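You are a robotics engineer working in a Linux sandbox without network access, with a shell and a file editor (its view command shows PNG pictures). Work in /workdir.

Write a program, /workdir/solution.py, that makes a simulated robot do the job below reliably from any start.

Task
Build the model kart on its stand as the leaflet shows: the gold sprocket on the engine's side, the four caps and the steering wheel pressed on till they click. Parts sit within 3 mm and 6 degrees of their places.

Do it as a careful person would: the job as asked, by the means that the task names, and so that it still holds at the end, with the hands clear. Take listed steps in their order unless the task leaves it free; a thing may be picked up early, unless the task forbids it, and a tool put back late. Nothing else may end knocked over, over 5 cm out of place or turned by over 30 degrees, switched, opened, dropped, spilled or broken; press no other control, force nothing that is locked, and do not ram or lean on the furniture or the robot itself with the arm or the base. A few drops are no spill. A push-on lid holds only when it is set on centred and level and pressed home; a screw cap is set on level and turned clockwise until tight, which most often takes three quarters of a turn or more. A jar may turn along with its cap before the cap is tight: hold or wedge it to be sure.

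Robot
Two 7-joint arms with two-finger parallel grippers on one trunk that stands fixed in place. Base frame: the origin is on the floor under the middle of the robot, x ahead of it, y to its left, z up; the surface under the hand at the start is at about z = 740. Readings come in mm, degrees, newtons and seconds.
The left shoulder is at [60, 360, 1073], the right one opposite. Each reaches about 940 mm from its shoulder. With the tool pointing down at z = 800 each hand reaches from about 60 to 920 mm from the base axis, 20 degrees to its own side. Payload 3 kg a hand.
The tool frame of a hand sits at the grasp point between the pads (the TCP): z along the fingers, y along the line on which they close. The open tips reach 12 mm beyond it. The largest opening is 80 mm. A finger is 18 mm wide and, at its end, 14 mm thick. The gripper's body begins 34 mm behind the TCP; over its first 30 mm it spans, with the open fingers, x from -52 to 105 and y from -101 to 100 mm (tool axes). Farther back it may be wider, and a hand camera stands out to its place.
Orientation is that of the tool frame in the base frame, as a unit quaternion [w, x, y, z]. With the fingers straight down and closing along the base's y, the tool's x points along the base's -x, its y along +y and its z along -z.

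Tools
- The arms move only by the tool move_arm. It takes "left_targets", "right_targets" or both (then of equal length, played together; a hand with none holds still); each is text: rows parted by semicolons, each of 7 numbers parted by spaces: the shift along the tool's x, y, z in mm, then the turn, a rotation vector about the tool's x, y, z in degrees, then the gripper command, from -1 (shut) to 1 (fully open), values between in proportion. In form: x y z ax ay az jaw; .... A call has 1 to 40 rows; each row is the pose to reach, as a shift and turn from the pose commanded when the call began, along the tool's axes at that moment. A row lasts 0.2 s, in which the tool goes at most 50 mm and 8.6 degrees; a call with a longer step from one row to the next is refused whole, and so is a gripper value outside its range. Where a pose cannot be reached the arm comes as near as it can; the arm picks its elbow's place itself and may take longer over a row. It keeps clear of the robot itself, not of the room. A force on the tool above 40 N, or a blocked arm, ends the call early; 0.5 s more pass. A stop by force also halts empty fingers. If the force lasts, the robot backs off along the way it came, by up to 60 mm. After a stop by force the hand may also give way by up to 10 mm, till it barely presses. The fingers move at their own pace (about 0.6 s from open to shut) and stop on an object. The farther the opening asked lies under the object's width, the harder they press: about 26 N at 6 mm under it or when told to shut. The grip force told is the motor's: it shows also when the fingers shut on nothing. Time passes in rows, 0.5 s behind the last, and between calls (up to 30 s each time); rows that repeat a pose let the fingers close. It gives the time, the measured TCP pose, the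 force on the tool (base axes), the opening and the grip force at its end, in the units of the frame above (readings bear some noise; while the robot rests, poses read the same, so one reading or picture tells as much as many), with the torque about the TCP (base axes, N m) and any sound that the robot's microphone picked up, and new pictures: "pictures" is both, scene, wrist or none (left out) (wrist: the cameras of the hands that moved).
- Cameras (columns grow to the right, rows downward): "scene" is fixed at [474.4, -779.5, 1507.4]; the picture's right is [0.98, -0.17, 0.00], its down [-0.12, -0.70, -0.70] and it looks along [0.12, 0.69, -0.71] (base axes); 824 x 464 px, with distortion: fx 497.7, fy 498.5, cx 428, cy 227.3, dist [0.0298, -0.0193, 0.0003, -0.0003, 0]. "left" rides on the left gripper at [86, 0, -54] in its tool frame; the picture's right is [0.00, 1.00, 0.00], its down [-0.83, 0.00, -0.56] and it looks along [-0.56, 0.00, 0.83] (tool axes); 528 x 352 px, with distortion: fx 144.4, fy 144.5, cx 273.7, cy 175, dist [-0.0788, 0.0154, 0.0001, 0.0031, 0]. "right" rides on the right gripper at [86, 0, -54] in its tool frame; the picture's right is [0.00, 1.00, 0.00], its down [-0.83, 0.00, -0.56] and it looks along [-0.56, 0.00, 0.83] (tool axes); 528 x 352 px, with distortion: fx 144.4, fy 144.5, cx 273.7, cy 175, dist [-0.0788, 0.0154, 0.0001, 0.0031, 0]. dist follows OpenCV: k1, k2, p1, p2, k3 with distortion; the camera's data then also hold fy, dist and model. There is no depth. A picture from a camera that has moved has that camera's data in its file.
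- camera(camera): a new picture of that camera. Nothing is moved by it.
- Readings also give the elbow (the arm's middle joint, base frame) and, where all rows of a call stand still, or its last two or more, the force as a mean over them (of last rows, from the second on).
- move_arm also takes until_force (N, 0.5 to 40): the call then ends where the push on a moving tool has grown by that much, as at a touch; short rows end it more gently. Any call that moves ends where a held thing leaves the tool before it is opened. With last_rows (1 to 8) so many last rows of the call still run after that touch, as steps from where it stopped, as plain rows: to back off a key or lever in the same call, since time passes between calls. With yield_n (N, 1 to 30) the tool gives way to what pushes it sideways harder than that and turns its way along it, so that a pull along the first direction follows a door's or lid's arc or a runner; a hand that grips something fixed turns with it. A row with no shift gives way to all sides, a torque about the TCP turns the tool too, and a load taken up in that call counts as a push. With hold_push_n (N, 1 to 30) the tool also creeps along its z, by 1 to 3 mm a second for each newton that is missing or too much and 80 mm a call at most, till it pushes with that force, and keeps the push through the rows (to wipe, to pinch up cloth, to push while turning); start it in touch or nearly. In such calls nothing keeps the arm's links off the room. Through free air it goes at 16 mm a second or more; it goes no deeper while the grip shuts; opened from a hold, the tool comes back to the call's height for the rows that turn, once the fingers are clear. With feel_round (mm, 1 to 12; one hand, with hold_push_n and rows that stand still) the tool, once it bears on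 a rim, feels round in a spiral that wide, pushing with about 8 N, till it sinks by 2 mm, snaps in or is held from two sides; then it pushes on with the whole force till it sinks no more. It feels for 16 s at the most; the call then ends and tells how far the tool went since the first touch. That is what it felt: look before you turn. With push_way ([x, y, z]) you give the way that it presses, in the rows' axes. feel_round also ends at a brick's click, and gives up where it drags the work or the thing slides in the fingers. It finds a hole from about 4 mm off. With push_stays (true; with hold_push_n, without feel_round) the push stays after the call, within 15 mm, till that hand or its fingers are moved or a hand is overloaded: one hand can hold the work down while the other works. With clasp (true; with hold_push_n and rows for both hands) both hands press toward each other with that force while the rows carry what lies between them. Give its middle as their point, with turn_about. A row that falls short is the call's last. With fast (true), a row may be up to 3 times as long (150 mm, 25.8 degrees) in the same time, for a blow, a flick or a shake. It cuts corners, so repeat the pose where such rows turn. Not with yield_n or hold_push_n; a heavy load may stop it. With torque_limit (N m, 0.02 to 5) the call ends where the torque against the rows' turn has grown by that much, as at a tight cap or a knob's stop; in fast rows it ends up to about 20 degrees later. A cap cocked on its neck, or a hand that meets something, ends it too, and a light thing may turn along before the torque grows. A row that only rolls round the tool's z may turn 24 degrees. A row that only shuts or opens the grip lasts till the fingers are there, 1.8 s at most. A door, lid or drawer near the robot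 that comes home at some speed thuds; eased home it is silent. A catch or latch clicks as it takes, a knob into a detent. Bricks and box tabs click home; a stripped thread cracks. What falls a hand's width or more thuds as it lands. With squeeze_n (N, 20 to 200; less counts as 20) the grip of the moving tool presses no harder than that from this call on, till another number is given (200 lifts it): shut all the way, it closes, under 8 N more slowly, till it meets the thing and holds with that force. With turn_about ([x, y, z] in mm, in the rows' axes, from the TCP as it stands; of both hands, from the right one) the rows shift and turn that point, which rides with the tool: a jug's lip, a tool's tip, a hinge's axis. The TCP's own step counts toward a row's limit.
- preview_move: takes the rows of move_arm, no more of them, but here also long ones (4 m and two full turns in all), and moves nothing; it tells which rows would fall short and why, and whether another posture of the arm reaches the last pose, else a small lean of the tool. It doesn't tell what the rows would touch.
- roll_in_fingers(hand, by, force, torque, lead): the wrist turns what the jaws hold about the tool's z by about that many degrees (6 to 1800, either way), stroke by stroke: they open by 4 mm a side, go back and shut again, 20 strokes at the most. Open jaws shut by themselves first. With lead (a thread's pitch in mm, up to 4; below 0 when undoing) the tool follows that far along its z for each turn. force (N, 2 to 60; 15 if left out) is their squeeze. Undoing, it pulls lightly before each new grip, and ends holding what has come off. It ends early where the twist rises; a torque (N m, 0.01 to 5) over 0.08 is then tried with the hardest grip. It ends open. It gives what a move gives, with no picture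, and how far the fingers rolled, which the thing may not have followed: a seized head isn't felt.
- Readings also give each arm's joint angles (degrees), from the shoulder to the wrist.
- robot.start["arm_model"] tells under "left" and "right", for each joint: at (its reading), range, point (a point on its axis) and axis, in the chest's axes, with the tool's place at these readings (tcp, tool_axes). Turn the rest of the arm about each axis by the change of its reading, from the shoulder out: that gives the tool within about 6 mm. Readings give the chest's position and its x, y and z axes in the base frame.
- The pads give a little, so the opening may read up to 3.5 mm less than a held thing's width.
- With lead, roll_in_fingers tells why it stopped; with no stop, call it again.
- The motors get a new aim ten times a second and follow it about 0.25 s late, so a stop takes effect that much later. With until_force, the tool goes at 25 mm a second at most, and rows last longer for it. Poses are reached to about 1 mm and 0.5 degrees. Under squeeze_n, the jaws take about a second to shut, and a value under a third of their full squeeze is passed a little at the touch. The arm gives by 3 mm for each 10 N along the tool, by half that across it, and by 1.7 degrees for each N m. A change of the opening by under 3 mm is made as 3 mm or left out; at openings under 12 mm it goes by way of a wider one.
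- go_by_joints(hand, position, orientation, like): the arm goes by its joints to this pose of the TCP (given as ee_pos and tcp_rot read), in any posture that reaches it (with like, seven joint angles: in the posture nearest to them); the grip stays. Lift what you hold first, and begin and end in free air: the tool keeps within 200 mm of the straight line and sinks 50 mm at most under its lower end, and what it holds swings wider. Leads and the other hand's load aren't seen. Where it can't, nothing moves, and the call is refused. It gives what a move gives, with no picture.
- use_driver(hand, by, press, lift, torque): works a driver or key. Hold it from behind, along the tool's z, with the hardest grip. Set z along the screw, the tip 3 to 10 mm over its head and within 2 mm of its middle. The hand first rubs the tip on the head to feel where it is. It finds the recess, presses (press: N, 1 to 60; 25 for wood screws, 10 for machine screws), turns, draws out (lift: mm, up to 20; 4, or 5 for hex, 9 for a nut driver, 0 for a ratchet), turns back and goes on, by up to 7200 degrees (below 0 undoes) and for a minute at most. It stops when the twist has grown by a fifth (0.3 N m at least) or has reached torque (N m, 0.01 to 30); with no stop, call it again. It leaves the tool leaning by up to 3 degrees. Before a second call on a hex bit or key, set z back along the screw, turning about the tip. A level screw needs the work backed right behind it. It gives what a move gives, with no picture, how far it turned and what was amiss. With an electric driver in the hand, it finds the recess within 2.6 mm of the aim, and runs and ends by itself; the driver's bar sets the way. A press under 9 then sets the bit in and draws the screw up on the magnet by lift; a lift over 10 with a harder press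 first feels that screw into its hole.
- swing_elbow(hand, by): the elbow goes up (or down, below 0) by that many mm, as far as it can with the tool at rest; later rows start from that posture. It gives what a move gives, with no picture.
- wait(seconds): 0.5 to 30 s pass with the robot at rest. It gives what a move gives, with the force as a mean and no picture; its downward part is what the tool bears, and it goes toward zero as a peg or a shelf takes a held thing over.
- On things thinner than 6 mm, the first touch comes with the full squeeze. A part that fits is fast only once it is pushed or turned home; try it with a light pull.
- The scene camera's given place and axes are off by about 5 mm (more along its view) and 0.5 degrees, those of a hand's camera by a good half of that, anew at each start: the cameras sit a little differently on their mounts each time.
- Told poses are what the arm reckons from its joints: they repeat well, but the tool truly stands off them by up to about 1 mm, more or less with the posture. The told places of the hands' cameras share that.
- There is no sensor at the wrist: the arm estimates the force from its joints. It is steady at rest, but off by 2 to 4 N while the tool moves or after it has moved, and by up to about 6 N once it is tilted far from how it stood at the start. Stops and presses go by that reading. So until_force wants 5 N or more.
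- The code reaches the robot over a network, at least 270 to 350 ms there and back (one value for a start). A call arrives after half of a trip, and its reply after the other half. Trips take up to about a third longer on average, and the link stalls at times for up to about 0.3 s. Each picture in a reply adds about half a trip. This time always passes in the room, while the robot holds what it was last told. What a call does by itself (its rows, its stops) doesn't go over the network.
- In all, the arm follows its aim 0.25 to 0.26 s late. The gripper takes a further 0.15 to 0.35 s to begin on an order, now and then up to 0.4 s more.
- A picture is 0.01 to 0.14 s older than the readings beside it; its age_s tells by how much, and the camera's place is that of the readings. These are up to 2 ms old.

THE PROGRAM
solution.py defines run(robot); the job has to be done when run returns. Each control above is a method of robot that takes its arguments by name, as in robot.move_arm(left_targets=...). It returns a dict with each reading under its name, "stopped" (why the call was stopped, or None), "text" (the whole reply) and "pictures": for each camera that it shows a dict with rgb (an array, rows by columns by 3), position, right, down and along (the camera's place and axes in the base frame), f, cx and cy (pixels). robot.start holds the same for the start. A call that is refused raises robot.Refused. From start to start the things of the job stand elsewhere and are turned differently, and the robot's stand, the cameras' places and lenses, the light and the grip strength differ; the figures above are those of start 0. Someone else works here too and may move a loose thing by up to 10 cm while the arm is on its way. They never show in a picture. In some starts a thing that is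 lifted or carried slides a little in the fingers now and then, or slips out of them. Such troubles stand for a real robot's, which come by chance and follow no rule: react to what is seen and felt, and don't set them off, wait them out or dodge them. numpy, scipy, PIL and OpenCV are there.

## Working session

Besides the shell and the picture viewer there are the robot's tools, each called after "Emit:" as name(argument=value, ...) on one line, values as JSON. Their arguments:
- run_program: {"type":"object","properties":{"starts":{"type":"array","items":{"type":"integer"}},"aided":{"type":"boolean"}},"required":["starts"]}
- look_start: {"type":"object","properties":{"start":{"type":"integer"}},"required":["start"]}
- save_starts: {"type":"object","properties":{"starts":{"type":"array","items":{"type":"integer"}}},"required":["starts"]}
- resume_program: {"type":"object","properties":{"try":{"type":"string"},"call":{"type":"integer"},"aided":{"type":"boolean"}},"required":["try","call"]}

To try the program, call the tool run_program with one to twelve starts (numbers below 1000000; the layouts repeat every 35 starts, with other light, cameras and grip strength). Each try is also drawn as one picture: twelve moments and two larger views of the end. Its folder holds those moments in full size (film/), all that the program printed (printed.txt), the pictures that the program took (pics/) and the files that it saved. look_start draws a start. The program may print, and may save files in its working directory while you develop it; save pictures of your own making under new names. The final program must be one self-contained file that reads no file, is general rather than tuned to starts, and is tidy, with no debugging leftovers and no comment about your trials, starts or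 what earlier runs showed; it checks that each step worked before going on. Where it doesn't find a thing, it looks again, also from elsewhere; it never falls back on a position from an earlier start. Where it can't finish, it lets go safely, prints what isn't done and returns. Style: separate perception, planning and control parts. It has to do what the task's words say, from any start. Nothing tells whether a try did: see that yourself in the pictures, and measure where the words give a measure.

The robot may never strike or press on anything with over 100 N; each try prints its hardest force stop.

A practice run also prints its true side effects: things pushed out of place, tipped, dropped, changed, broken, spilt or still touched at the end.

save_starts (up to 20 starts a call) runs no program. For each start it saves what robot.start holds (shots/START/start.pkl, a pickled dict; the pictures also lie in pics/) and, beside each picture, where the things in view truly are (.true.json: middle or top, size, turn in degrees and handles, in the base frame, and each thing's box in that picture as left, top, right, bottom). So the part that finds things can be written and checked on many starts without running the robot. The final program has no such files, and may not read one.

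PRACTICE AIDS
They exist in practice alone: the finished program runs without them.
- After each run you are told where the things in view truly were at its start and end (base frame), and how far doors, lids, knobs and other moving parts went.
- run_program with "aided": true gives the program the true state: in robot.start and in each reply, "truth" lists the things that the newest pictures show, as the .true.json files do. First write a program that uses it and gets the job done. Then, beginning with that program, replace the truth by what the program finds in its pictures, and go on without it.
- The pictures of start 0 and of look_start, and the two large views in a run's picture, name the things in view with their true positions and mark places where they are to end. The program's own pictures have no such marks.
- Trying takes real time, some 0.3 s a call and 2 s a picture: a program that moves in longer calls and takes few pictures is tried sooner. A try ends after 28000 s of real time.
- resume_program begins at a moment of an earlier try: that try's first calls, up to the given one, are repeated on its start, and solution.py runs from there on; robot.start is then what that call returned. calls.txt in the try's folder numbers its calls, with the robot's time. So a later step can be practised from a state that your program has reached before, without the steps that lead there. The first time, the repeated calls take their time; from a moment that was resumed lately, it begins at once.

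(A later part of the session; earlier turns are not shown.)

```bash
cd /workdir && cat src/66_planner.py src/90_builder.py
```

```text
# ======================================================================================
# Planning: carrying a part from where it lies to where it belongs
# ======================================================================================

WRIST_RADIUS, HEADROOM, TALLEST_PART, EASY_COST = 66.0, 18.0, 58.0, 4.5
ROOMY, SNUG = (14, 8, 22, 5, 30), (7, 4, 11, 16)
MEETING_POINT, HAND_OVER_COST = (520, 0, 980), 4.0


class Stop:
    """One end of a carry: the hand, its pose and opening, and the part's pose."""

    def __init__(self, hand, tool, opening, pose):
        self.hand, self.tool, self.opening, self.pose = hand, tool, opening, pose

    @classmethod
    def among(cls, hand, stations, rows, costs):
        """The cheapest of some stations."""
        row = rows[np.argmin(costs)]
        return cls(hand, stations.tools[row], stations.openings[row], stations.poses[row])


class Carry:
    """Taking a part at one stop and leaving it at another.

    final: that is its place on the kart. onward: the carry of the other hand, which takes it over there.
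    """

    def __init__(self, pick, put, width, cost=0.0, final=False, onward=None):
        self.pick, self.put, self.width = pick, put, width
        self.cost, self.final, self.onward = cost, final, onward


def cheapest(carries):
    return min((one for one in carries if one is not None), key=lambda one: one.cost, default=None)


class Planner:
    """Plans for the world as it is, with one loose part taken to be free to move."""

    def __init__(self, world, kinematics, part=None, shunned=(), bodies=None):
        """shunned: tool poses that have not worked. bodies: what is taken to be in the way, if not all the rest."""
        self.world, self.kinematics, self.part, self.shunned = world, kinematics, part, shunned
        self.bodies = bodies or world.bodies(part)
        self.room = self._room(self.bodies)

    def _room(self, bodies):
        return Terrain(self.world.ground, bodies, self.world.ground.pose[:2, 3], (500, 760), 4.0, (12,))

    def free_space(self):
        """For each cell of the room, how far it is from things and from the kart as it will be."""
        room = self._room(self.bodies + [(kind.shape, self.world.chassis @ place) for kind, place in self.world.open_places()])
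        return ndimage.distance_transform_edt(room.layers[0] < self.world.ground.mat + 5.5).ravel() * room.step

    def stations(self, grips, allowed, pose, leeway=(), spares=ROOMY):
        shape = grips.kind.shape
        half, ground = round(130 + 0.5 * shape.radius), self.world.ground.under(carry(pose, shape.corners))
        bare = Terrain(ground, self.bodies, carry(pose, shape.centre), (half, half))
        return Stations(grips, allowed, pose, bare, leeway, spares, self.kinematics.values())

    def effort(self, hand, tools):
        """How awkward tool poses are for an arm; infinite where it can't get there."""
        arm, costs = self.kinematics[hand], np.full(len(tools), np.inf)
        rows = np.flatnonzero(arm.may_reach(tools))
        if len(rows):
            joints, awkward = arm.solve(tools[rows])
            wrists = arm.wrists(joints)
            clear = wrists[:, 2] - WRIST_RADIUS > self.room.layers[0].ravel()[self.room.cells(wrists)]
            across = np.maximum(0, -SIDE[hand] * tools[rows, 1, 3] - 100) / 250
            costs[rows] = np.where(clear, 1.5 * awkward + across, np.inf)
        return costs

    def aversion(self, tools):
        """What it costs that tool poses are like the shunned ones."""
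        costs = np.zeros(len(tools))
        for tool in self.shunned if len(tools) else ():
            apart = inverse(tool) @ tools
            costs += 2 * np.exp(-(apart[:, :3, 3] ** 2).sum(1) / 8 ** 2 - (rotvec(apart) ** 2).sum(1) / 25 ** 2)
        return costs

    def _costs(self, hand, stations, numbers):
        """The usable rows of these grips with their costs for an arm, which also has to lift its hand there."""
        rows, costs = stations.checked(numbers)
        costs = costs + self.effort(hand, stations.tools[rows])
        rows, costs = rows[np.isfinite(costs)], costs[np.isfinite(costs)]
        return rows, costs + self.aversion(stations.tools[rows]) + 0.3 * self.effort(hand, shift(z=60) @ stations.tools[rows])

    def transfer(self, grips, source, target, final):
        """The best carry between two sets of stations, or None."""
        rough = grips.costs + source.rough + target.rough
        order, best = np.argsort(rough)[:min(np.isfinite(rough).sum(), 3000)], None
        size = 200 // min(24, len(grips.kind.symmetries)) + 10
        for first in range(0, len(order), size):
            numbers = order[first:first + size]
            if best is not None and best.cost < rough[numbers[0]] + 0.6:
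                break
            for hand in HANDS:
                ends = [(stations, *self._costs(hand, stations, numbers)) for stations in (source, target)]
                total = grips.costs + sum(stations.by_grip(rows, costs) for stations, rows, costs in ends)
                grip = np.argmin(total)
                if np.isfinite(total[grip]):
                    stops = [Stop.among(hand, stations, rows, np.where(stations.grips[rows] == grip, costs, np.inf))
                             for stations, rows, costs in ends]
                    best = cheapest([best, Carry(*stops, grips.widths[grip], total[grip], final)])
        return best

    def direct(self, pose, goal):
        """The best carry of the part from a pose right to its place."""
        kind, grips = self.part.kind, grips_of(self.part.kind)
        allowed = grips.square & from_above(grips, twins_of(kind, pose)[0]).any(0)
        target = self.stations(grips, allowed, goal, [] if kind.long_way is None else [6 * kind.long_way], SNUG)
        return self.transfer(grips, self.stations(grips, np.isfinite(target.rough), pose), target, True)

    def release(self, hand, hold, pose, leeway=()):
        """The stop at which a hand can leave what it holds at a pose, or None."""
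        stations = self.stations(hold, True, pose, leeway, SNUG)
        rows, costs = self._costs(hand, stations, [0])
        return Stop.among(hand, stations, rows, costs) if np.isfinite(costs).any() else None

    def free_poses(self, kind, rest, count):
        """Poses for a part in a given rest on free spots of the mat, roomy ones near the chassis first."""
        ground = self.world.ground
        cells = ground_cells(ground, ground.pose[:2, 3], BOARD_HALF[::-1], 15)
        yaws = turns_about(np.outer(np.arange(0, 360, 30), UP)) @ shift(*-carry(rest, kind.shape.centre)[:2]) @ rest
        poses = np.tile(yaws, (len(cells), 1, 1, 1))
        poses[..., :3, 3] += cells[:, None]
        poses = poses.reshape(-1, 4, 4)
        points = carry(poses, thinned(looks_of(kind).hull, 10))
        space = self.free_space[self.room.cells(points)].min(1)
        scores = np.minimum(space, 40) - 0.05 * np.linalg.norm(poses[:, :3, 3] - ground.pose[:3, 3] + [80, 0, 0], axis=1)
        usable = (space > 0) & (ground.beyond_edge(points).max(1) < -12)
        return distinct(kind, poses[usable], scores[usable], count, 60, 50)

    def set_down(self, grips, source, rest, then=None, leeway=()):
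        """The best carry to a free spot, or None. then: plans the carry that has to follow from there."""
        found = []
        for number, pose in enumerate(self.free_poses(grips.kind, rest, 12)):
            target = self.stations(grips, np.isfinite(source.rough), pose, leeway)
            if len(found) == 3 or (number > 2 and len(target.grips) == 0):
                break
            first = self.transfer(grips, source, target, False)
            second = then(pose) if first is not None and then is not None else None
            if first is not None and (then is None or second is not None):
                first.cost += 0 if second is None else second.cost
                found.append(first)
        return cheapest(found)

    def next_carry(self, goal):
        """The next carry that brings the part nearer to its place, or None."""
        kind, pose = self.part.kind, self.part.pose
        best = self.direct(pose, goal)
        if best is not None and best.cost < EASY_COST:
            return best
        grips = grips_of(kind)
        source = self.stations(grips, True, pose)
        detour = self.set_upright(grips, source, goal)
        if kind.long_way is not None and not self.part.upright and (detour is None or detour.cost > 2 * EASY_COST):
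            detour = cheapest([detour, self.hand_over(grips, source)])
        if best is not None and (detour is None or best.cost < detour.cost + 1):
            return best
        return detour or self.turn_over(grips, source) or self.tumble(grips, source)

    def out_of_the_way(self, pinched=False):
        """A carry that brings the part to any free spot, or None. pinched: by any grip that the way it lies allows."""
        kind, pose = self.part.kind, self.part.pose
        grips = Grips(kind, pose) if pinched else grips_of(kind)
        source = self.stations(grips, True, pose)
        return self.set_down(grips, source, looks_of(kind).rests[0]) or self.turn_over(grips, source)

    def set_upright(self, grips, source, goal):
        """As set_down, onto the part's foot; if need be it is left leaning, to rock onto it."""
        looks, then = looks_of(grips.kind), functools.partial(self.direct, goal=goal)
        best = self.set_down(grips, source, looks.rests[0], then)
        if best is None or best.cost > EASY_COST + 2:
            angle = min(25, 0.5 * looks.steadiness(looks.rests[0]))
            best = cheapest([best, self.set_down(grips, source, looks.rests[0], then, angle * np.eye(3)[:2])])
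        return best

    def ways_down(self, hand, hold):
        """Stops at which a hand can leave what it holds on the mat: on its foot first, at last just as it is held."""
        shape, rests = hold.kind.shape, looks_of(hold.kind).rests
        as_held = [turn(y=lean) @ DOWN @ inverse(hold.tools[0]) for lean in (0, -30, 30)]
        for rest in [*rests, *(on_level(shape, pose) for pose in as_held)]:
            if from_above(hold, twins_of(hold.kind, rest)[0]).any():
                stops = filter(None, (self.release(hand, hold, pose) for pose in self.free_poses(hold.kind, rest, 16)))
                yield from sorted(itertools.islice(stops, 6), key=lambda stop: self.effort(hand, stop.tool[None])[0])[:2]

    def hand_over(self, grips, source):
        """The best carry of a long part to where the other hand can take it so as to stand it on its foot, or None."""
        kind, found = grips.kind, []
        uprights = self.free_poses(kind, looks_of(kind).rests[0], 3)
        takes = grips.costs + np.min([self.stations(grips, grips.square, pose).rough for pose in uprights], axis=0)
        spots, leans = (grips.tools[:, :3, 3] - kind.shape.centre) @ kind.long_way, -grips.tools[:, :3, 2] @ kind.long_way
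        for end, hand in itertools.product((1, -1), HANDS):
            firsts, seconds = (np.argsort(np.where((side * spots > 20) & (side * leans > 0.4), costs, np.inf))[:30]
                               for side, costs in ((end, grips.costs + source.rough), (-end, takes)))
            rows, costs = self._costs(hand, source, firsts)
            gives = grips.costs + source.by_grip(rows, costs)
            pairs = sorted(itertools.product(firsts, seconds), key=lambda pair: gives[pair[0]] + takes[pair[1]])
            pairs = (pair for pair in pairs[:150] if np.isfinite(gives[pair[0]] + takes[pair[1]]) and hands_fit(grips, *pair))
            for first, second in itertools.islice(pairs, 4):
                put, taken, cost = self.meeting(grips, hand, first, second, end * kind.long_way)
                pick = Stop.among(hand, source, rows, np.where(source.grips[rows] == first, costs, np.inf))
                found += [Carry(pick, put, grips.widths[first], HAND_OVER_COST + gives[first] + takes[second] + cost,
                                onward=Carry(taken, None, grips.widths[second]))] * int(np.isfinite(cost))
        return cheapest(found)

    def meeting(self, grips, hand, first, second, toward):
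        """The stops in the air for two grips, the first by the given hand at the given end of the part; their cost.

        Each hand comes from its own side, and none points upward, which would bring its wrist down to the table.
        """
        other, = set(HANDS) - {hand}
        laid = turn(x=-90 * SIDE[hand]) @ levelled(toward) @ shift(*-grips.kind.shape.centre)
        ways = np.array(list(itertools.product((0, 45, -45, 75, -75), range(0, 360, 15))))
        poses = shift(*MEETING_POINT) @ np.array([turn(z=yaw) @ turn(y=roll) for yaw, roll in ways]) @ laid
        givers, takers = poses @ grips.tools[first], poses @ grips.tools[second]
        costs = np.abs(ways[:, 0]) / 90 + self.aversion(givers)
        for arm, tools in ((hand, givers), (other, takers)):
            costs += np.where((tools[:, 2, 2] < 0.1) & (SIDE[arm] * tools[:, 1, 2] < -0.35), 1 + tools[:, 2, 2], np.inf)
        rows = np.flatnonzero(np.isfinite(costs))
        for arm, tools in ((hand, givers), (other, takers), (other, takers @ shift(z=-60))):
            costs[rows] += self.effort(arm, tools[rows])
        best = np.argmin(costs)
        return (Stop(hand, givers[best], grips.widths[first] + HANDING_SPARE, poses[best]),
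                Stop(other, takers[best], grips.widths[second] + HANDING_SPARE, poses[best]), 0.5 * costs[best])

    def turn_over(self, grips, source):
        """As set_down, for a part that can't be stood on its foot from where it is.

        It goes to a spot from where it can, lying as it does; or else onto another of its sides.
        """
        kind, looks = grips.kind, looks_of(grips.kind)
        alike = np.array([(rest @ kind.symmetries)[:, 2, :3].dot(self.part.pose[2, :3]).max() for rest in looks.rests])
        best = self.set_down(grips, source, looks.rests[np.argmax(alike)],
                             lambda pose: self.set_down(grips, self.stations(grips, True, pose), looks.rests[0]))
        for rest in sorted(looks.rests[alike < 0.9], key=lambda rest: tilt_of(kind.nearest_twin(rest, np.eye(4)))):
            if best is None and looks.steadiness(rest) > 10:
                best = self.set_down(grips, source, rest)
        return best

    def tumble(self, grips, source):
        """As set_down, when nothing else helps: the part is let go just over the mat, as upright as can be."""
        kind = grips.kind
        leans = np.arange(0, tilt_of(kind.nearest_twin(self.part.pose, np.eye(4))) - 25, 15)
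        for lean, drop, way in itertools.product(leans, (8, 20), range(0, 360, 45)):
            pose = turn(x=lean) @ turn(z=way)
            if (lean or not way) and (from_above(grips, twins_of(kind, pose)[0]) & np.isfinite(source.rough)).any():
                if best := self.set_down(grips, source, on_level(kind.shape, pose, drop)):
                    return best
        return None


def route(kinematics, room, start, joints, goal, probes):
    """Waypoints that lead up and across to the goal or to right above it, and keep the probes clear of things in the room."""
    last = kinematics.solve([goal])[0][0]
    middle = kinematics.forward((last + joints)[None] / 2)[0][0]
    middle[:3, 3] = (start[:3, 3] + goal[:3, 3]) / 2
    across = np.array([start, middle, goal] if abs(last[6] - joints[6]) > 90 else [start, goal])
    routes = []
    for back in (0, 50, 100):
        way = np.array([across[0], *(shift(-back) @ across), across[-1]] if back else across)
        while room is not None and (lift := room.lift(carry(np.array(in_steps([way[0], *way], 12, 5)), probes))) > -HEADROOM:
            way[:, 2, 3] = np.maximum(way[:, 2, 3], way[:, 2, 3].min() + lift + HEADROOM + 3)
        routes.append((way[:, 2, 3].min() + 0.5 * back, way))
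    return min(routes, key=lambda way: way[0])[1]


# ======================================================================================
# Control: building
# ======================================================================================

ATTEMPTS, ROUNDS = 12, 3


class Outcome(enum.Enum):
    """How an attempt ends."""
    FITTED = "the part is at its place"
    MOVED = "things may lie otherwise now"
    REFUSED = "the part wouldn't go on"
    STUCK = "there is nothing to be tried"


class Builder:
    """Fits the parts in the leaflet's order; one that won't go is tried again after the others."""

    def __init__(self, robot):
        self.world, self.arms = World(), Arms(robot)
        self.pilot = Pilot(self.arms, self.world)
        self.scout = Scout(self.pilot)
        self.handler = Handler(self.scout)

    def build(self):
        self.scout.first_survey()
        for _ in range(ROUNDS):
            visits = collections.Counter()
            while jobs := [(kind, place) for kind, place in self.world.ready_places() if visits[id(place)] < 2]:
                kind, place = jobs[0]
                visits[id(place)] += 1 if self.fit(kind, place) else 2
            if self.scout.check_kart() and not self.world.open_places():
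                return

    def fit(self, kind, place):
        """Works at one place; tells whether it is filled, or has to wait for a part that has come off."""
        shunned = []
        for _ in range(ATTEMPTS):
            outcome = Outcome.MOVED
            with contextlib.suppress(Slip):
                outcome = self.attempt(kind, place, shunned)
            self.handler.empty_hand()
            if outcome is Outcome.FITTED:
                self.world.fitted.append((kind, place))
                checkpoint(self)  #dev
                return True
            if outcome is Outcome.STUCK:
                return False
            if outcome is Outcome.REFUSED and not self.scout.check_kart():
                return True
        return False

    def choose(self, kind, place):
        """The loose part of this kind that is easiest to bring to the place and a carry for that, as far as there are any."""
        for offset in ((0, 0, 0), (-60, 55, 0), None):
            parts = [part for part in self.world.loose if part.kind is kind]
            if parts:
                plans = [(part, self.pilot.planner(part).direct(part.pose, self.world.chassis @ place)) for part in parts]
                return min(plans, key=lambda pair: np.inf if pair[1] is None else pair[1].cost)
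            if offset is not None:
                self.scout.survey(offset)
        return None, None

    def attempt(self, kind, place, shunned):
        """Looks at a part for the place and makes its next carry."""
        part, guess = self.choose(kind, place)
        if part is None:
            return Outcome.STUCK
        if self.make_way(part, self.world.chassis @ place):
            return Outcome.MOVED
        views, goal = self.scout.examine(part, guess and guess.pick), self.world.chassis @ place
        if views is None:
            return Outcome.MOVED
        if part.is_at(goal) and not kind.clicks:
            self.world.loose.remove(part)
            return Outcome.FITTED
        plan = self.pilot.planner(part, shunned=shunned).next_carry(goal)
        if plan is None and self.make_room(part, goal):
            return Outcome.MOVED
        plan = plan or self.pilot.planner(part, shunned=shunned).out_of_the_way(pinched=True)
        note("plan", part.kind.name, plan and (plan.pick.hand, plan.final, plan.onward is not None, round(plan.cost, 1), plan.width, plan.pick.opening, plan.put.opening, tell(plan.pick.tool), tell(inverse(plan.put.pose) @ plan.put.tool)))  #dev
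        if plan is None:
            return Outcome.STUCK
        if not self.handler.pick(part, plan, views):
            shunned.append(plan.pick.tool)
        elif plan.onward is not None:
            shunned.append(plan.put.tool)
            self.handler.hand_over(plan)
        elif (stop := self.handler.stop_for(plan.put)) is not None:
            if plan.final:
                shunned.append(stop.tool)
                return Outcome.FITTED if self.handler.insert(stop) else Outcome.REFUSED
            self.handler.set_down(stop)
        return Outcome.MOVED

    def make_room(self, part, goal):
        """Takes up a part that hems this one in or lies at its goal; tells whether it did."""
        world = self.world
        seated = {Sighting(kind, world.chassis @ place, 0): place for kind, place in world.removable()}
        near = neighbours(part, part.pose, [*world.loose, *seated])
        near += [other for other in neighbours(part, goal, world.loose) if other not in near]

        def hopeless(*gone):
            bodies = world.bodies(part, *(seated.get(other, other) for other in gone))
            return self.pilot.planner(part, bodies=bodies).next_carry(goal) is None

        for other in sorted(near, key=hopeless) if near and not hopeless(*near) else ():
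            note("make room", other.kind.name)  #dev
            if other in seated:
                world.take_off(seated[other], other)
            if self.take_up(other):
                return True
        return False

    def left_undone(self):
        """The names of the parts that aren't on the kart."""
        loosened = self.arms.clicks < sum(kind.clicks for kind, _ in self.world.fitted)
        return [kind.name for kind, _ in self.world.open_places()] + ["a pressed-on part that came loose"] * loosened

    def withdraw(self):
        """Puts down what is still held and takes the hands away."""
        with contextlib.suppress(Trouble):
            self.handler.empty_hand()
        for hand in list(self.pilot.out):
            with contextlib.suppress(Slip):
                self.pilot.park(hand)

    def make_way(self, part, goal):
        """Takes up a part that lies in this one's way or would be hemmed in by it at its goal; tells whether it did."""
        world, places = self.world, dict(self.world.open_places())
        for other in neighbours(part, goal, world.loose):
            planner = self.pilot.planner(other, bodies=[*world.bodies(part, other), (part.kind.shape, goal)])
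            plan = None if would_meet(part, goal, other) else planner.direct(other.pose, world.chassis @ places[other.kind])
            note("make way?", other.kind.name, plan and round(plan.cost, 1), would_meet(part, goal, other))  #dev
            if (plan is None or plan.cost > EASY_COST) and self.take_up(other):
                return True
        return False

    def take_up(self, part):
        """Picks a part up so that it can be laid aside; tells whether that worked."""
        views = self.scout.examine(part)
        plan = None if views is None else self.pilot.planner(part).out_of_the_way()
        return plan is not None and self.handler.pick(part, plan, views)


def run(robot):
    builder = Builder(robot)
    try:
        builder.build()
    except Exception as trouble:
        note(traceback.format_exc())  #dev
        print("Stopped:", trouble)
    builder.withdraw()
    left = builder.left_undone()
    print("Not fitted: " + ", ".join(left) if left else "The kart is built.")
```

```bash
cd /workdir && cat src/80_arms.py src/85_scout.py
```

```text
# ======================================================================================
# Control: the arms
# ======================================================================================

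TOUCH, MOST_ROWS = 7.0, 40
SOUNDS = {"snap": 1, "click": 1, "pop": -1}


class Slip(Exception):
    """What a hand held has left its fingers or moved in them."""


class Arms:
    """Moves the hands and keeps the newest readings; clicks counts the push fits heard to go home and not to come off."""

    def __init__(self, robot):
        self.robot = robot
        self.biases, self.camera_biases = dict.fromkeys(HANDS, np.zeros(3)), dict.fromkeys(HANDS, np.zeros(3))
        self._read(robot.start)
        self.pairs = {hand: [(self.pose(hand), camera_pose(robot.start["pictures"][hand]))] for hand in HANDS}
        self.mounts = {hand: mount_of(self.pairs[hand])[0] for hand in HANDS}
        self.kinematics = {hand: Kinematics(robot.start, hand) for hand in HANDS}
        self.asked = dict.fromkeys(HANDS, FULL_OPENING)
        self.held_widths = {}
        self.clicks = 0

    def _read(self, reply):
        self.reply = reply
        self.poses = {hand: shift(*self.biases[hand] + self.camera_biases[hand]) @ self._told_pose(hand) for hand in HANDS}

    def _told_pose(self, hand):
        w, x, y, z = self.reply[hand + "_tcp_rot"]
        return frame(self.reply[hand + "_ee_pos"], Rotation.from_quat([x, y, z, w]).as_matrix())

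    def _moved(self, hand, reply):
        self._read(reply)
        self.clicks += sum(change * reply.get("heard", "").count(sound) for sound, change in SOUNDS.items())
        if hand in self.held_widths and abs(self.opening(hand) - self.held_widths[hand]) > 3:
            self.held_widths[hand] = self.opening(hand)
            raise Slip
        return not reply["stopped"]

    def align(self):
        """Brings the hands' readings into line with the told places of their cameras."""
        for hand in HANDS:
            self.mounts[hand], self.biases[hand] = mount_of(self.pairs[hand])
        self._read(self.reply)

    def follow_cameras(self, cameras):
        """Corrects the hands' readings by the biases that were found for their cameras."""
        self.camera_biases = {hand: camera.bias for hand, camera in cameras.items()}
        self._read(self.reply)

    def pose(self, hand):
        return self.poses[hand]

    def opening(self, hand):
        return self.reply[hand + "_grip_width"]

    def joints(self, hand):
        return np.array(self.reply[hand + "_joint angles"])

    def is_at(self, hand, goal, slack=3.0):
        distance, angle = gap_between(self.pose(hand), goal)
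        return distance < slack and angle < 0.7 * slack

    def _rows(self, hand, steps, **options):
        jaw = 2 * self.asked[hand] / FULL_OPENING - 1
        rows = np.c_[steps[:, :3, 3], rotvec(steps), np.full(len(steps), jaw)]
        text = "; ".join(" ".join(f"{value:.3f}" for value in row) for row in rows)
        return self._moved(hand, self.robot.move_arm(**{hand + "_targets": text}, **options))

    def glide(self, hand, *goals, step=42.0, swing=7.5, rest=0, **options):
        """Goes in straight lines through the goals and rests for some rows, unless something stops it."""
        while goals:
            poses = in_steps([self.pose(hand), *goals], step, swing) + [goals[-1]] * rest
            poses, goals = poses[:MOST_ROWS], poses[MOST_ROWS:]
            if not self._rows(hand, inverse(self.pose(hand)) @ poses, **options) or not self.is_at(hand, poses[-1], 5):
                return

    def creep(self, hand, goal, step=4.0, force=TOUCH):
        """Goes slowly and stops at a touch; tells whether it got to the goal."""
        self.glide(hand, goal, step=step, swing=3, rest=1, until_force=force)
        return self.is_at(hand, goal, 2)

    def set_opening(self, hand, opening):
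        self.held_widths.pop(hand, None)
        self.asked[hand] = opening
        self._rows(hand, np.eye(4)[None])

    def grip(self, hand, width):
        """Shuts the fingers; tells whether they hold something of that width."""
        self.set_opening(hand, 0)
        if -3 < self.opening(hand) - width < 2.5:
            self.held_widths[hand] = self.opening(hand)
        return hand in self.held_widths

    def push_down(self, hand, force, rows, **options):
        down = (self.pose(hand)[:3, :3].T @ -UP).tolist()
        self._rows(hand, np.array([np.eye(4)] * rows), hold_push_n=force, push_way=down, **options)

    def go_by_joints(self, hand, goal):
        x, y, z, w = Rotation.from_matrix(goal[:3, :3]).as_quat()
        like = self.kinematics[hand].solve([goal])[0][0]
        try:
            self._moved(hand, self.robot.go_by_joints(hand=hand, position=goal[:3, 3].tolist(),
                                                      orientation=[w, x, y, z], like=like.tolist()))
        except self.robot.Refused:
            return False
        return self.is_at(hand, goal, 5)

    def is_mirrored(self, hand):
        """Whether the shoulder has turned round, which leaves its first joint little room."""
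        return abs(self.joints(hand)[2]) > 100

    def raise_elbow(self, hand):
        """Takes the elbow back up if it has wandered to one side."""
        usual = self.kinematics[hand].solve([self.pose(hand)])[0][0]
        if abs(usual[4] - self.joints(hand)[4]) > 45:
            note("elbow", hand, usual.round(), self.joints(hand).round(), self.reply[hand + "_elbow"])  #dev
            with contextlib.suppress(self.robot.Refused):
                self._moved(hand, self.robot.swing_elbow(hand=hand, by=300))
            note("      now", self.joints(hand).round(), self.reply[hand + "_elbow"])  #dev

    def shoot(self, hand):
        """A picture from a hand's camera, and the opening of its fingers."""
        picture = self.robot.camera(camera=hand)["pictures"][hand]
        self.pairs[hand].append((self._told_pose(hand), camera_pose(picture)))
        note("      settle", tell(inverse(self.poses[hand]) @ shift(*self.camera_biases[hand]) @ camera_pose(picture) @ inverse(self.mounts[hand])), picture["age_s"])  #dev
        self.poses[hand] = shift(*self.camera_biases[hand]) @ camera_pose(picture) @ inverse(self.mounts[hand])
        return picture, self.opening(hand)


class Pilot:
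    """Takes the hands through free air; the one that isn't working is parked."""

    def __init__(self, arms, world):
        self.arms, self.world = arms, world
        self.out = set(HANDS)

    def planner(self, part=None, **options):
        return Planner(self.world, self.arms.kinematics, part, **options)

    def park(self, hand):
        """Takes an empty hand out of the way."""
        self._travel(hand, parking(hand), hand_probes(self.arms.opening(hand)))
        self.out.discard(hand)

    def go(self, hand, goal, load=np.zeros((0, 3)), alone=True):
        """Brings the hand, with the points of its load, to the goal; tells whether it got there."""
        for other in self.out - {hand} if alone else ():
            self.park(other)
        self.out.add(hand)
        probes = np.vstack([hand_probes(self.arms.opening(hand)), finger_probes(np.array(self.arms.asked[hand])), load])
        return self._travel(hand, goal, probes)

    def _travel(self, hand, goal, probes):
        if self.arms.is_mirrored(hand):
            self._unwind(hand, goal)
        self.arms.raise_elbow(hand)
        return self._follow(hand, goal, probes) or (self._unwind(hand, goal) and self._follow(hand, goal, probes))

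    def _follow(self, hand, goal, probes):
        """Travels higher than a loose part stands, as one may have been moved unseen, and feels its way down."""
        arms, ground = self.arms, self.world.ground
        room = ground and self.planner().room.flooded(ground.mat + TALLEST_PART - HEADROOM)
        way = route(arms.kinematics[hand], room, arms.pose(hand), arms.joints(hand), goal, probes)
        steep = (way[-1] - goal)[2, 3] > 10
        arms.glide(hand, *way, way[-1] if steep else goal, rest=1)
        if steep and arms.is_at(hand, way[-1], 20):
            arms.creep(hand, goal, step=5, force=2 * TOUCH)
        return arms.is_at(hand, goal, 5)

    def _unwind(self, hand, goal):
        """Goes up into free air, and there by its joints into a posture that suits the goal."""
        note("go failed", hand, gap_between(self.arms.pose(hand), goal), self.arms.joints(hand))  #dev
        arms, kinematics = self.arms, self.arms.kinematics[hand]
        eased = shift(z=50) @ kinematics.eased(arms.pose(hand), arms.joints(hand))
        arms.glide(hand, eased, in_free_air(kinematics, eased))
        if arms.pose(hand)[2, 3] < FREE_HEIGHT - 60:
            arms.creep(hand, kinematics.hoisted(arms.pose(hand), FREE_HEIGHT), step=8, force=2 * TOUCH)
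        return arms.pose(hand)[2, 3] > FREE_HEIGHT - 60 and arms.go_by_joints(hand, in_free_air(kinematics, goal))


# ======================================================================================
# Control: looking
# ======================================================================================

class Trouble(Exception):
    """The job can't go on."""


class Scout:
    """Takes the cameras to where they are needed and keeps the world up to date."""

    def __init__(self, pilot):
        self.pilot, self.arms, self.world = pilot, pilot.arms, pilot.world

    def view(self, hand):
        return View(self.world.cameras[hand], *self.arms.shoot(hand))

    def _sweep(self, middle):
        shots = {}
        for hand in HANDS:
            self.arms.asked[hand] = FULL_OPENING
            tools = survey_tools(self.arms.kinematics[hand], hand, middle)
            shots[hand] = [self.arms.shoot(hand) for tool in tools if self.pilot.go(hand, tool)]
        return shots

    def first_survey(self):
        """Finds the chassis, the leaflet and the parts."""
        pictures = list(self.arms.robot.start["pictures"].values())
        for attempt in range(3):
            middle = mat_middle(pictures)
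            if middle is not None:
                shots = self._sweep(middle)
                self.arms.align()
                views = self.world.set_up(shots, middle, self.arms.mounts)
                if views is not None:
                    self.arms.follow_cameras(self.world.cameras)
                    self.world.take_stock(views)
                    return
                pictures = [picture for taken in shots.values() for picture, _ in taken]
            else:
                for hand in HANDS:
                    self.pilot.go(hand, shift(500, (150 + 150 * attempt) * SIDE[hand], 1150) @ DOWN)
                    pictures.append(self.arms.shoot(hand)[0])
        raise Trouble("the chassis wasn't found")

    def survey(self, offset=(0, 0, 0)):
        """Looks at the whole table anew."""
        shots = self._sweep(self.world.chassis[:3, 3] + offset)
        self.world.loose = []
        self.world.take_stock([View(self.world.cameras[hand], *shot) for hand in HANDS for shot in shots[hand]])

    def look_at(self, point, **wishes):
        """Two close views of a point."""
        hand, tools = close_tools(self.pilot.planner(), point, **wishes)
        if hand is not None:
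            self.arms.asked[hand] = FULL_OPENING
            tools.sort(key=lambda tool: gap_between(tool, self.arms.pose(hand))[0])
        return [self.view(hand) for tool in tools if self.pilot.go(hand, tool)]

    def examine(self, part, liked=None):
        """Looks closely at a loose part and notes how it lies; gives the views, or None if it isn't where they look.

        liked: the stop at which it will likely be taken.
        """
        world, views = self.world, []
        for _ in range(2):
            views += self.look_at(part.centre, liked=liked, unlike=part.seen_from, away=70 if part.score else 110)
            part.seen_from = views[-1].tool if views else None
            found = world.find(part, views) if views else None
            note("examine", part.kind.name, found and (round(found.score, 2), np.round(part.kind.gap(found.pose, part.pose), 1), show(found)))  #dev
            if found is None or np.linalg.norm(found.centre - part.centre) > 25:
                views = []
            if found is not None:
                as_before = part.score > SURE_SCORE and part.upright
                part.pose, part.score = found.pose, found.score
                if views and as_before and found.score > GOOD_SCORE and found.upright:
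                    break
        if found is None:
            world.loose.remove(part)
        world.follow_others(part, views)
        return views or None

    def check_kart(self):
        """Looks the kart over; a part that is no longer at its place counts as loose again. Tells whether all are."""
        world, views, count = self.world, [], len(self.world.fitted)
        for ahead in (70, -70):
            views += self.look_at(carry(world.chassis, [ahead, 0, 25]), unlike=views[-1].tool if views else None, away=90)
        chassis = world.follow_chassis(views) if views else None
        for kind, place in world.removable() if views else ():
            if found := self.doubt(kind, chassis @ place, views, place):
                world.take_off(place, found)
        return len(world.fitted) == count

    def doubt(self, kind, goal, views, entry):
        """How a part lies if neither these views nor closer ones show it at its goal; else None.

        entry: the sighting or place under which the world knows the part.
        """
        found = self.world.inspect(kind, goal, views, entry)
        if not found.is_at(goal) and (views := self.look_at(carry(goal, kind.shape.centre))):
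            found = self.world.inspect(kind, goal, views, entry)
        return None if found.is_at(goal) else found
```

```bash
cd /workdir && tail -30 runs/054_start254/log.txt | cut -c1-220; ls runs/054_start254; sed -n '160,180p' runs/054_start254/calls.txt | cut -c1-200
```

```text
   #167 t345 move r 2r {'until_force': 7.0} -> [563.1, -332.0, 776.9] F[-0.5, -0.5, -0.2] w55.7  
reach True [-0.3 0.3 -0.6 | 0.3 0.3 0.3]
   #168 t347 move r 1r  -> [563.3, -331.9, 776.8] F[-0.5, -0.3, 2.0] w40.7  
grip 40.7 41.20061217419425
   #169 t349 move r 5r {'until_force': 14.0} -> [569.1, -332.8, 795.7] F[4.7, 0.9, -1.1] w19.3 row 5 (right hand): the held thing left the tool; the commanded pose i 
SLIP
   #170 t351 move r 5r {'until_force': 14.0} -> [568.2, -332.5, 810.0] F[-0.9, 1.4, -0.3] w19.3  
Traceback (most recent call last):
  File "solution.py", line 2940, in run
    builder.build()
    ~~~~~~~~~~~~~^^
  File "solution.py", line 2822, in build
    visits[id(place)] += 1 if self.fit(kind, place) else 2
                              ~~~~~~~~^^^^^^^^^^^^^
  File "solution.py", line 3000, in fit
    note('=====', kind.name); return _fit(s, kind, place)
                                     ~~~~^^^^^^^^^^^^^^^^
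  File "solution.py", line 2833, in fit
    self.handler.empty_hand()
    ~~~~~~~~~~~~~~~~~~~~~~~^^
  File "solution.py", line 2785, in empty_hand
    self._lay_aside()
    ~~~~~~~~~~~~~~~^^
  File "solution.py", line 2657, in _lay_aside
    raise Trouble(f"there is no place to put the {self.kind.name} down")
<run_path>.Trouble: there is no place to put the front wheel down

   #171 t367 move r 3r {'until_force': 14.0} -> [568.0, -332.5, 816.1] F[-0.7, 1.7, -1.0] w19.3  
   #172 t385 move r 13r  -> [430.1, -500.6, 1049.4] F[1.9, -0.8, -0.7] w19.3  
END real 370 cpu 85
calls.txt
film
film.png
log.txt
pics
printed.txt
solution.py
state112.pkl
state158.pkl
state66.pkl
state88.pkl
160 333.4 s camera
161 335.2 s move_arm
162 335.5 s camera
163 338.3 s move_arm
164 340.4 s move_arm
165 340.8 s camera
166 343.4 s move_arm
167 344.6 s move_arm
168 346.6 s move_arm
169 349.2 s move_arm
170 351.0 s move_arm
171 366.9 s move_arm
172 385.2 s move_arm
```

```bash
cd /workdir && cat src/64_grips.py && grep -n "def fallen" -A16 src/50_world.py && grep -n "def place_in_hand" -A32 src/*.py | cut -d- -f3- | cut -c1-170
```

```text
# ======================================================================================
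# Planning: grips
# ======================================================================================

WIDEST_GRIP, NARROWEST_OPENING, FULL_OPENING = 74.0, 13.0, 80.0
HANDING_SPARE, LEDGE_COST = 20.0, 1.5
JAW_FRAMES = {"x": turn(y=90), "y": turn(x=90), "z": np.eye(4)}


class Grips:
    """The ways to take a kind of part: tool poses in its frame, with their widths and costs.

    A square grip has both pads flat on the part; the others only serve to move or turn it.
    A ledge of the part at a pad's rim costs extra, since the part may stay hanging there when the jaws open.
    """

    def __init__(self, kind, lying=None):
        """lying: a pose of the part; for that, there are also grips that close in any level direction."""
        self.kind = kind
        found = [] if lying is None else [self._across(turn(x=90) @ turn(z=yaw) @ frame(axes=lying[:3, :3]), None, False)
                                          for yaw in range(0, 180, 10)]
        for axis, spots in kind.holds.items():
            found += [self._across(JAW_FRAMES[axis] @ turn(*angle * turn(y=kind.lean)[:3, 2]), spots, True) for angle in kind.flats]
            if kind.long_way is not None and not kind.long_way["xyz".index(axis)]:
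                found += [self._across(JAW_FRAMES[axis] @ turn(*angle * kind.long_way), None, False)
                          for angle in (-36, -26, -18, -10, 10, 18, 26, 36, 45)]
        found += [([tool], [width], [2.0], [False]) for tool, width in kind.makeshifts]
        tools, self.widths, self.costs, self.square = (np.concatenate(column * 2) for column in zip(*found))
        tools[len(tools) // 2:] = tools[len(tools) // 2:] @ turn(z=180)
        self.tools = tools

    def _across(self, laid, spots, square):
        """Grips that close along the z axis when the part is laid so."""
        shape = self.kind.shape
        corners = carry(laid, shape.corners)[:, :2]
        if spots is None:
            steps = np.maximum(2.5, np.ptp(corners, axis=0) / 22) if square else np.ptp(corners, axis=0) / 11
            steps[np.argmin(steps)] = steps.min() if square else 1.5
            ticks = [np.arange(-count, count + 1) * step for step, count in zip(steps, (np.ptp(corners, axis=0) / 2 + 4) // steps)]
            middles = np.array(list(itertools.product(*ticks))) + carry(laid, shape.centre * (np.abs(shape.centre) > 0.5))[:2]
        else:
            middles = carry(laid, spots)[:, :2]
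        low, high = np.floor(middles.min(0)) - 16, middles.max(0) + 16
        cells = np.stack(np.meshgrid(*map(np.arange, low, high), indexing="ij"), axis=-1)
        faces = [tops(shape, flip @ laid, cells.reshape(-1, 2) * [1, flip[1, 1]]).reshape(cells.shape[:2]).clip(-999)
                 for flip in (np.eye(4), turn(x=180).round())]
        ticks = np.arange(-10, 11, 2.0)
        pad = np.array(list(itertools.product(ticks, ticks)))
        ring = np.abs(pad).max(1)
        natural = laid[:3, :3] @ turn(y=self.kind.lean)[:3, 2]
        first = np.degrees(np.arctan2(natural[1], natural[0])) if square else 0
        found = []
        for angle in first + np.arange(0, 360, 7.5 if square else 22.5):
            spun = turn(z=angle)
            rows, columns = np.rint(middles[:, None] + pad @ spun[:2, :2].T - low).astype(int).transpose(2, 0, 1)
            under = np.array([face[rows, columns] for face in faces])
            inner, reached, outer = (under[..., ring <= size].max(2) for size in (6, 8, 10))
            touch = (under > reached[..., None] - 0.7) & (ring <= 8)
            contacts = touch @ pad / touch.sum(2, keepdims=True)
            widths, area = reached.sum(0), 4.0 * (touch.all(0).sum(1) if square else touch.sum(2).min(0))
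            good = ((widths > 4) & (widths < WIDEST_GRIP) & (area >= 20) & ((reached - inner).max(0) < 0.7)
                    & ((outer - reached).max(0) < 1.2) & (np.linalg.norm(contacts[0] - contacts[1], axis=1) < 0.45 * widths))
            tools = np.tile(spun @ frame(axes=[[0, 0, -1], [-1, 0, 0], [0, 1, 0]]) @ shift(z=-PAD_MIDDLE), (good.sum(), 1, 1))
            tools[:, :3, 3] += np.c_[middles, (reached[0] - reached[1]) / 2][good]
            lever = np.linalg.norm(middles - carry(laid, shape.centre)[:2], axis=1)
            costs = 1.5 * np.maximum(0, 1 - area / 160) + 0.012 * lever + (0 if square else 1.5)
            costs += 1.5 * (self.kind.lean != 0 and (angle - first) % 90 > 1) + LEDGE_COST * ((outer - inner).max(0) > 0.5)
            found.append((inverse(laid) @ tools, widths[good], costs[good], np.full(good.sum(), square)))
        return [np.concatenate(column) for column in zip(*found)]


@functools.cache
def grips_of(kind):
    return Grips(kind)


class Hold:
    """The one grip that a hand has on a part."""

    def __init__(self, kind, in_hand, width):
        self.kind, self.tools, self.widths = kind, inverse(in_hand)[None], np.array([width])
        self.costs, self.square = np.zeros(1), np.ones(1, bool)


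def hands_fit(grips, first, second):
    """Whether two open hands keep clear of each other at these grips."""
    one, other = (carry(grips.tools[grip], hand_probes(grips.widths[grip] + HANDING_SPARE)[::2]) for grip in (first, second))
    return cKDTree(one).query(other, distance_upper_bound=20)[0].min() > 18


def on_level(shape, pose, level=0.0):
    """The pose, moved up or down till the shape's lowest point is at a level."""
    return shift(z=level - carry(pose, shape.corners)[:, 2].min()) @ pose


def twins_of(kind, pose, leeway=()):
    """The poses that are as good as this one, and what each costs; leeway lists turns by which it may lean."""
    twins = kind.nearest_twin(pose, np.eye(4)) @ kind.symmetries[::max(1, len(kind.symmetries) // 24)]
    leaning = [on_level(kind.shape, turn(*sign * np.array(lean)), kind.shape.low[2]) for lean in leeway for sign in (-1, 1)]
    poses = np.concatenate([twins, *(twins @ lean for lean in leaning)])
    return poses, 1.5 * (np.arange(len(poses)) >= len(twins))


def from_above(grips, twins):
    """For each pose of a part and each grip: whether the hand would come from above."""
    ups = twins[:, 2, :3]
    return (ups @ grips.tools[:, :3, 2].T < -0.55) & (np.abs(ups @ grips.tools[:, :3, 1].T) < 0.52)


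def crowding(margins):
    return np.where(margins > 0, 4 / np.clip(margins, 0.5, 6) ** 1.5, np.inf)


class Stations:
    """Tool poses at which some of the grips can take or leave a part that lies at a given pose."""

    def __init__(self, grips, allowed, pose, bare, leeway, spares, arms):
        """bare: the terrain without the part. spares: by how much the jaws may open wider than the part."""
        self.terrain = terrain = bare.with_body(grips.kind.shape, pose)
        self.count = len(grips.tools)
        twins, twin_costs = twins_of(grips.kind, pose, leeway)
        twin, grip = np.nonzero(from_above(grips, twins) & allowed)
        tools = twins[twin] @ grips.tools[grip]
        rows = np.flatnonzero(np.any([arm.may_reach(tools) for arm in arms], axis=0))
        rows = rows[terrain.margin(tools[rows], PALM_PROBES[::12]) >= 0]
        best, openings = np.full(len(tools), -1.0), np.zeros(len(tools))
        closing = np.zeros(len(tools))
        closing[rows] = bare.margin(tools[rows], finger_probes(grips.widths[grip[rows]] + 3, 3))
        for extra in spares:
            rows = rows[(best[rows] < 4) & (best[rows] < closing[rows]) & (closing[rows] > 0)]
            tried = np.clip(grips.widths[grip[rows]] + extra, NARROWEST_OPENING, FULL_OPENING)
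            margins = np.minimum(terrain.margin(tools[rows], finger_probes(tried, 3)), closing[rows])
            better = margins > best[rows]
            best[rows[better]], openings[rows[better]] = margins[better], tried[better]
        rows = best > 0
        self.grips, self.tools, self.openings, self.poses = grip[rows], tools[rows], openings[rows], twins[twin[rows]]
        leans = np.degrees(np.arccos(-self.tools[:, 2, 2].clip(-1, 1)))
        self.leaning = 0.8 * (leans / 40) ** 2 + 3 * self.tools[:, 2, 1] ** 2 + twin_costs[twin[rows]]
        self.rough = self.by_grip(np.arange(rows.sum()), self.leaning + crowding(best[rows]))
        self.exact = np.full(rows.sum(), np.nan)

    def by_grip(self, rows, costs):
        """The least of the costs for each grip."""
        least = np.full(self.count, np.inf)
        np.minimum.at(least, self.grips[rows], costs)
        return least

    def checked(self, numbers):
        """The rows of these grips that pass a closer check of clearance, and their costs."""
        rows = np.flatnonzero(np.isin(self.grips, numbers))
        new = rows[np.isnan(self.exact[rows])]
        margins = np.minimum(self.terrain.margin(self.tools[new], finger_probes(self.openings[new])),
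                             self.terrain.margin(self.tools[new], PALM_PROBES) - 1)
        self.exact[new] = self.leaning[new] + crowding(margins)
        rows = rows[np.isfinite(self.exact[rows])]
        return rows, self.exact[rows]


175:    def fallen(self, kind, pose):
176-        """A guess at how a part lies that fell from a pose."""
177-        corners = carry(pose, kind.shape.corners)
178-        return Sighting(kind, shift(z=-self.ground.clearance(corners).min()) @ pose, 0)
179-
180-    def inspect(self, kind, goal, views, without):
181-        """How a part sits that was left at its goal: on its pegs, hanging on top of one or both, or back to front."""
182-        others = nearby(self.bodies(without), goal[:3, 3], kind.shape.radius + 80)
183-        cocked = turns_about(np.vstack([np.eye(3)[:2], -np.eye(3)[:2]]) * 220 / (kind.shape.radius - 5), goal[:3, 3], 4 * UP)
184-        starts = [goal, shift(z=kind.depth) @ goal, *(cocked @ goal if kind.shape.radius > 20 else ()),
185-                  *kind.back_to_front(goal, np.zeros(3))]
186-        sightings = [sighting_near(kind, Prior(start, (0.7, 0.7, 2, 4, 4, 3)), views, others, np.zeros(3)) for start in starts]
187-        found = max(sightings, key=lambda one: one.score + 0.07 * (one is sightings[0]))
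188-        note("inspect", kind.name, len(views), tell(inverse(goal) @ found.pose), round(found.score, 2), found.is_at(goal), show(found))  #dev
189-        return found
190-
191-    def ready_places(self):
src/50_world.py:24:def place_in_hand(kind, in_hand, view):
    """Two sightings of a held part: about where it was gripped, and the best one if it has slid or pivoted since."""
    tool = view.tool
    pose, pad = tool @ in_hand, carry(tool, PAD_MIDDLE * UP)
    across = unit(np.cross(tool[:3, 1], UP))
    axes = np.c_[across, tool[:3, 1], np.cross(across, tool[:3, 1])]
    moves = np.array(list(itertools.product(range(-12, 13, 2), [0], range(-30, 5, 2), range(-18, 19, 6))), float)
    slid = turns_about(np.outer(moves[:, 3], axes[:, 1]), pad, moves[:, :3] @ axes.T) @ pose
    scores = Gallery([view]).likeness(looks_of(kind), slid, np.zeros((len(slid), 1), int)) - 0.003 * np.abs(moves).sum(1)
    found = [sighting_near(kind, Prior(start, (0.6, 0.3, 1.2, 0.7, 3, 0.7), axes), [view], point=carry(inverse(start), pad))
             for start in (pose, shift(z=-4) @ pose, *distinct(kind, slid, scores, 5, 4, 8),
                           *kind.back_to_front(pose, kind.shape.centre))]
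    gaps = np.array([gap_between(one.pose, pose, carry(inverse(pose), pad)) for one in found[1:]])
    far = [one for one, gap in zip(found[1:], gaps) if gap[0] > 3 or gap[1] > 7]
    near = max((one for one in found if one not in far), key=lambda one: one.score + 0.07 * (one is found[0]))
    return near, max([near, *(one for one in far if one.centre[2] < near.centre[2] + 1)], key=lambda one: one.score)


class World:
    """The chassis, the things round it, and the parts that are still loose or already fitted."""

    def __init__(self):
        self.cameras = {}
        self.chassis = self.ground = self.leaflet = None
        self.loose, self.fitted = [], []

    def bodies(self, *without):
        """All that is known to be there, but for some loose parts or the parts at some places."""
        fixed = [(CHASSIS.shape, self.chassis), (HOLDERS, self.ground.pose)]
        fixed += [(LEAFLET.shape, self.leaflet)] if self.leaflet is not None else []
        left_out = set(map(id, without))
        return (fixed + [(kind.shape, self.chassis @ place) for kind, place in self.fitted if id(place) not in left_out]
                + [part.body for part in self.loose if id(part) not in left_out])
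```

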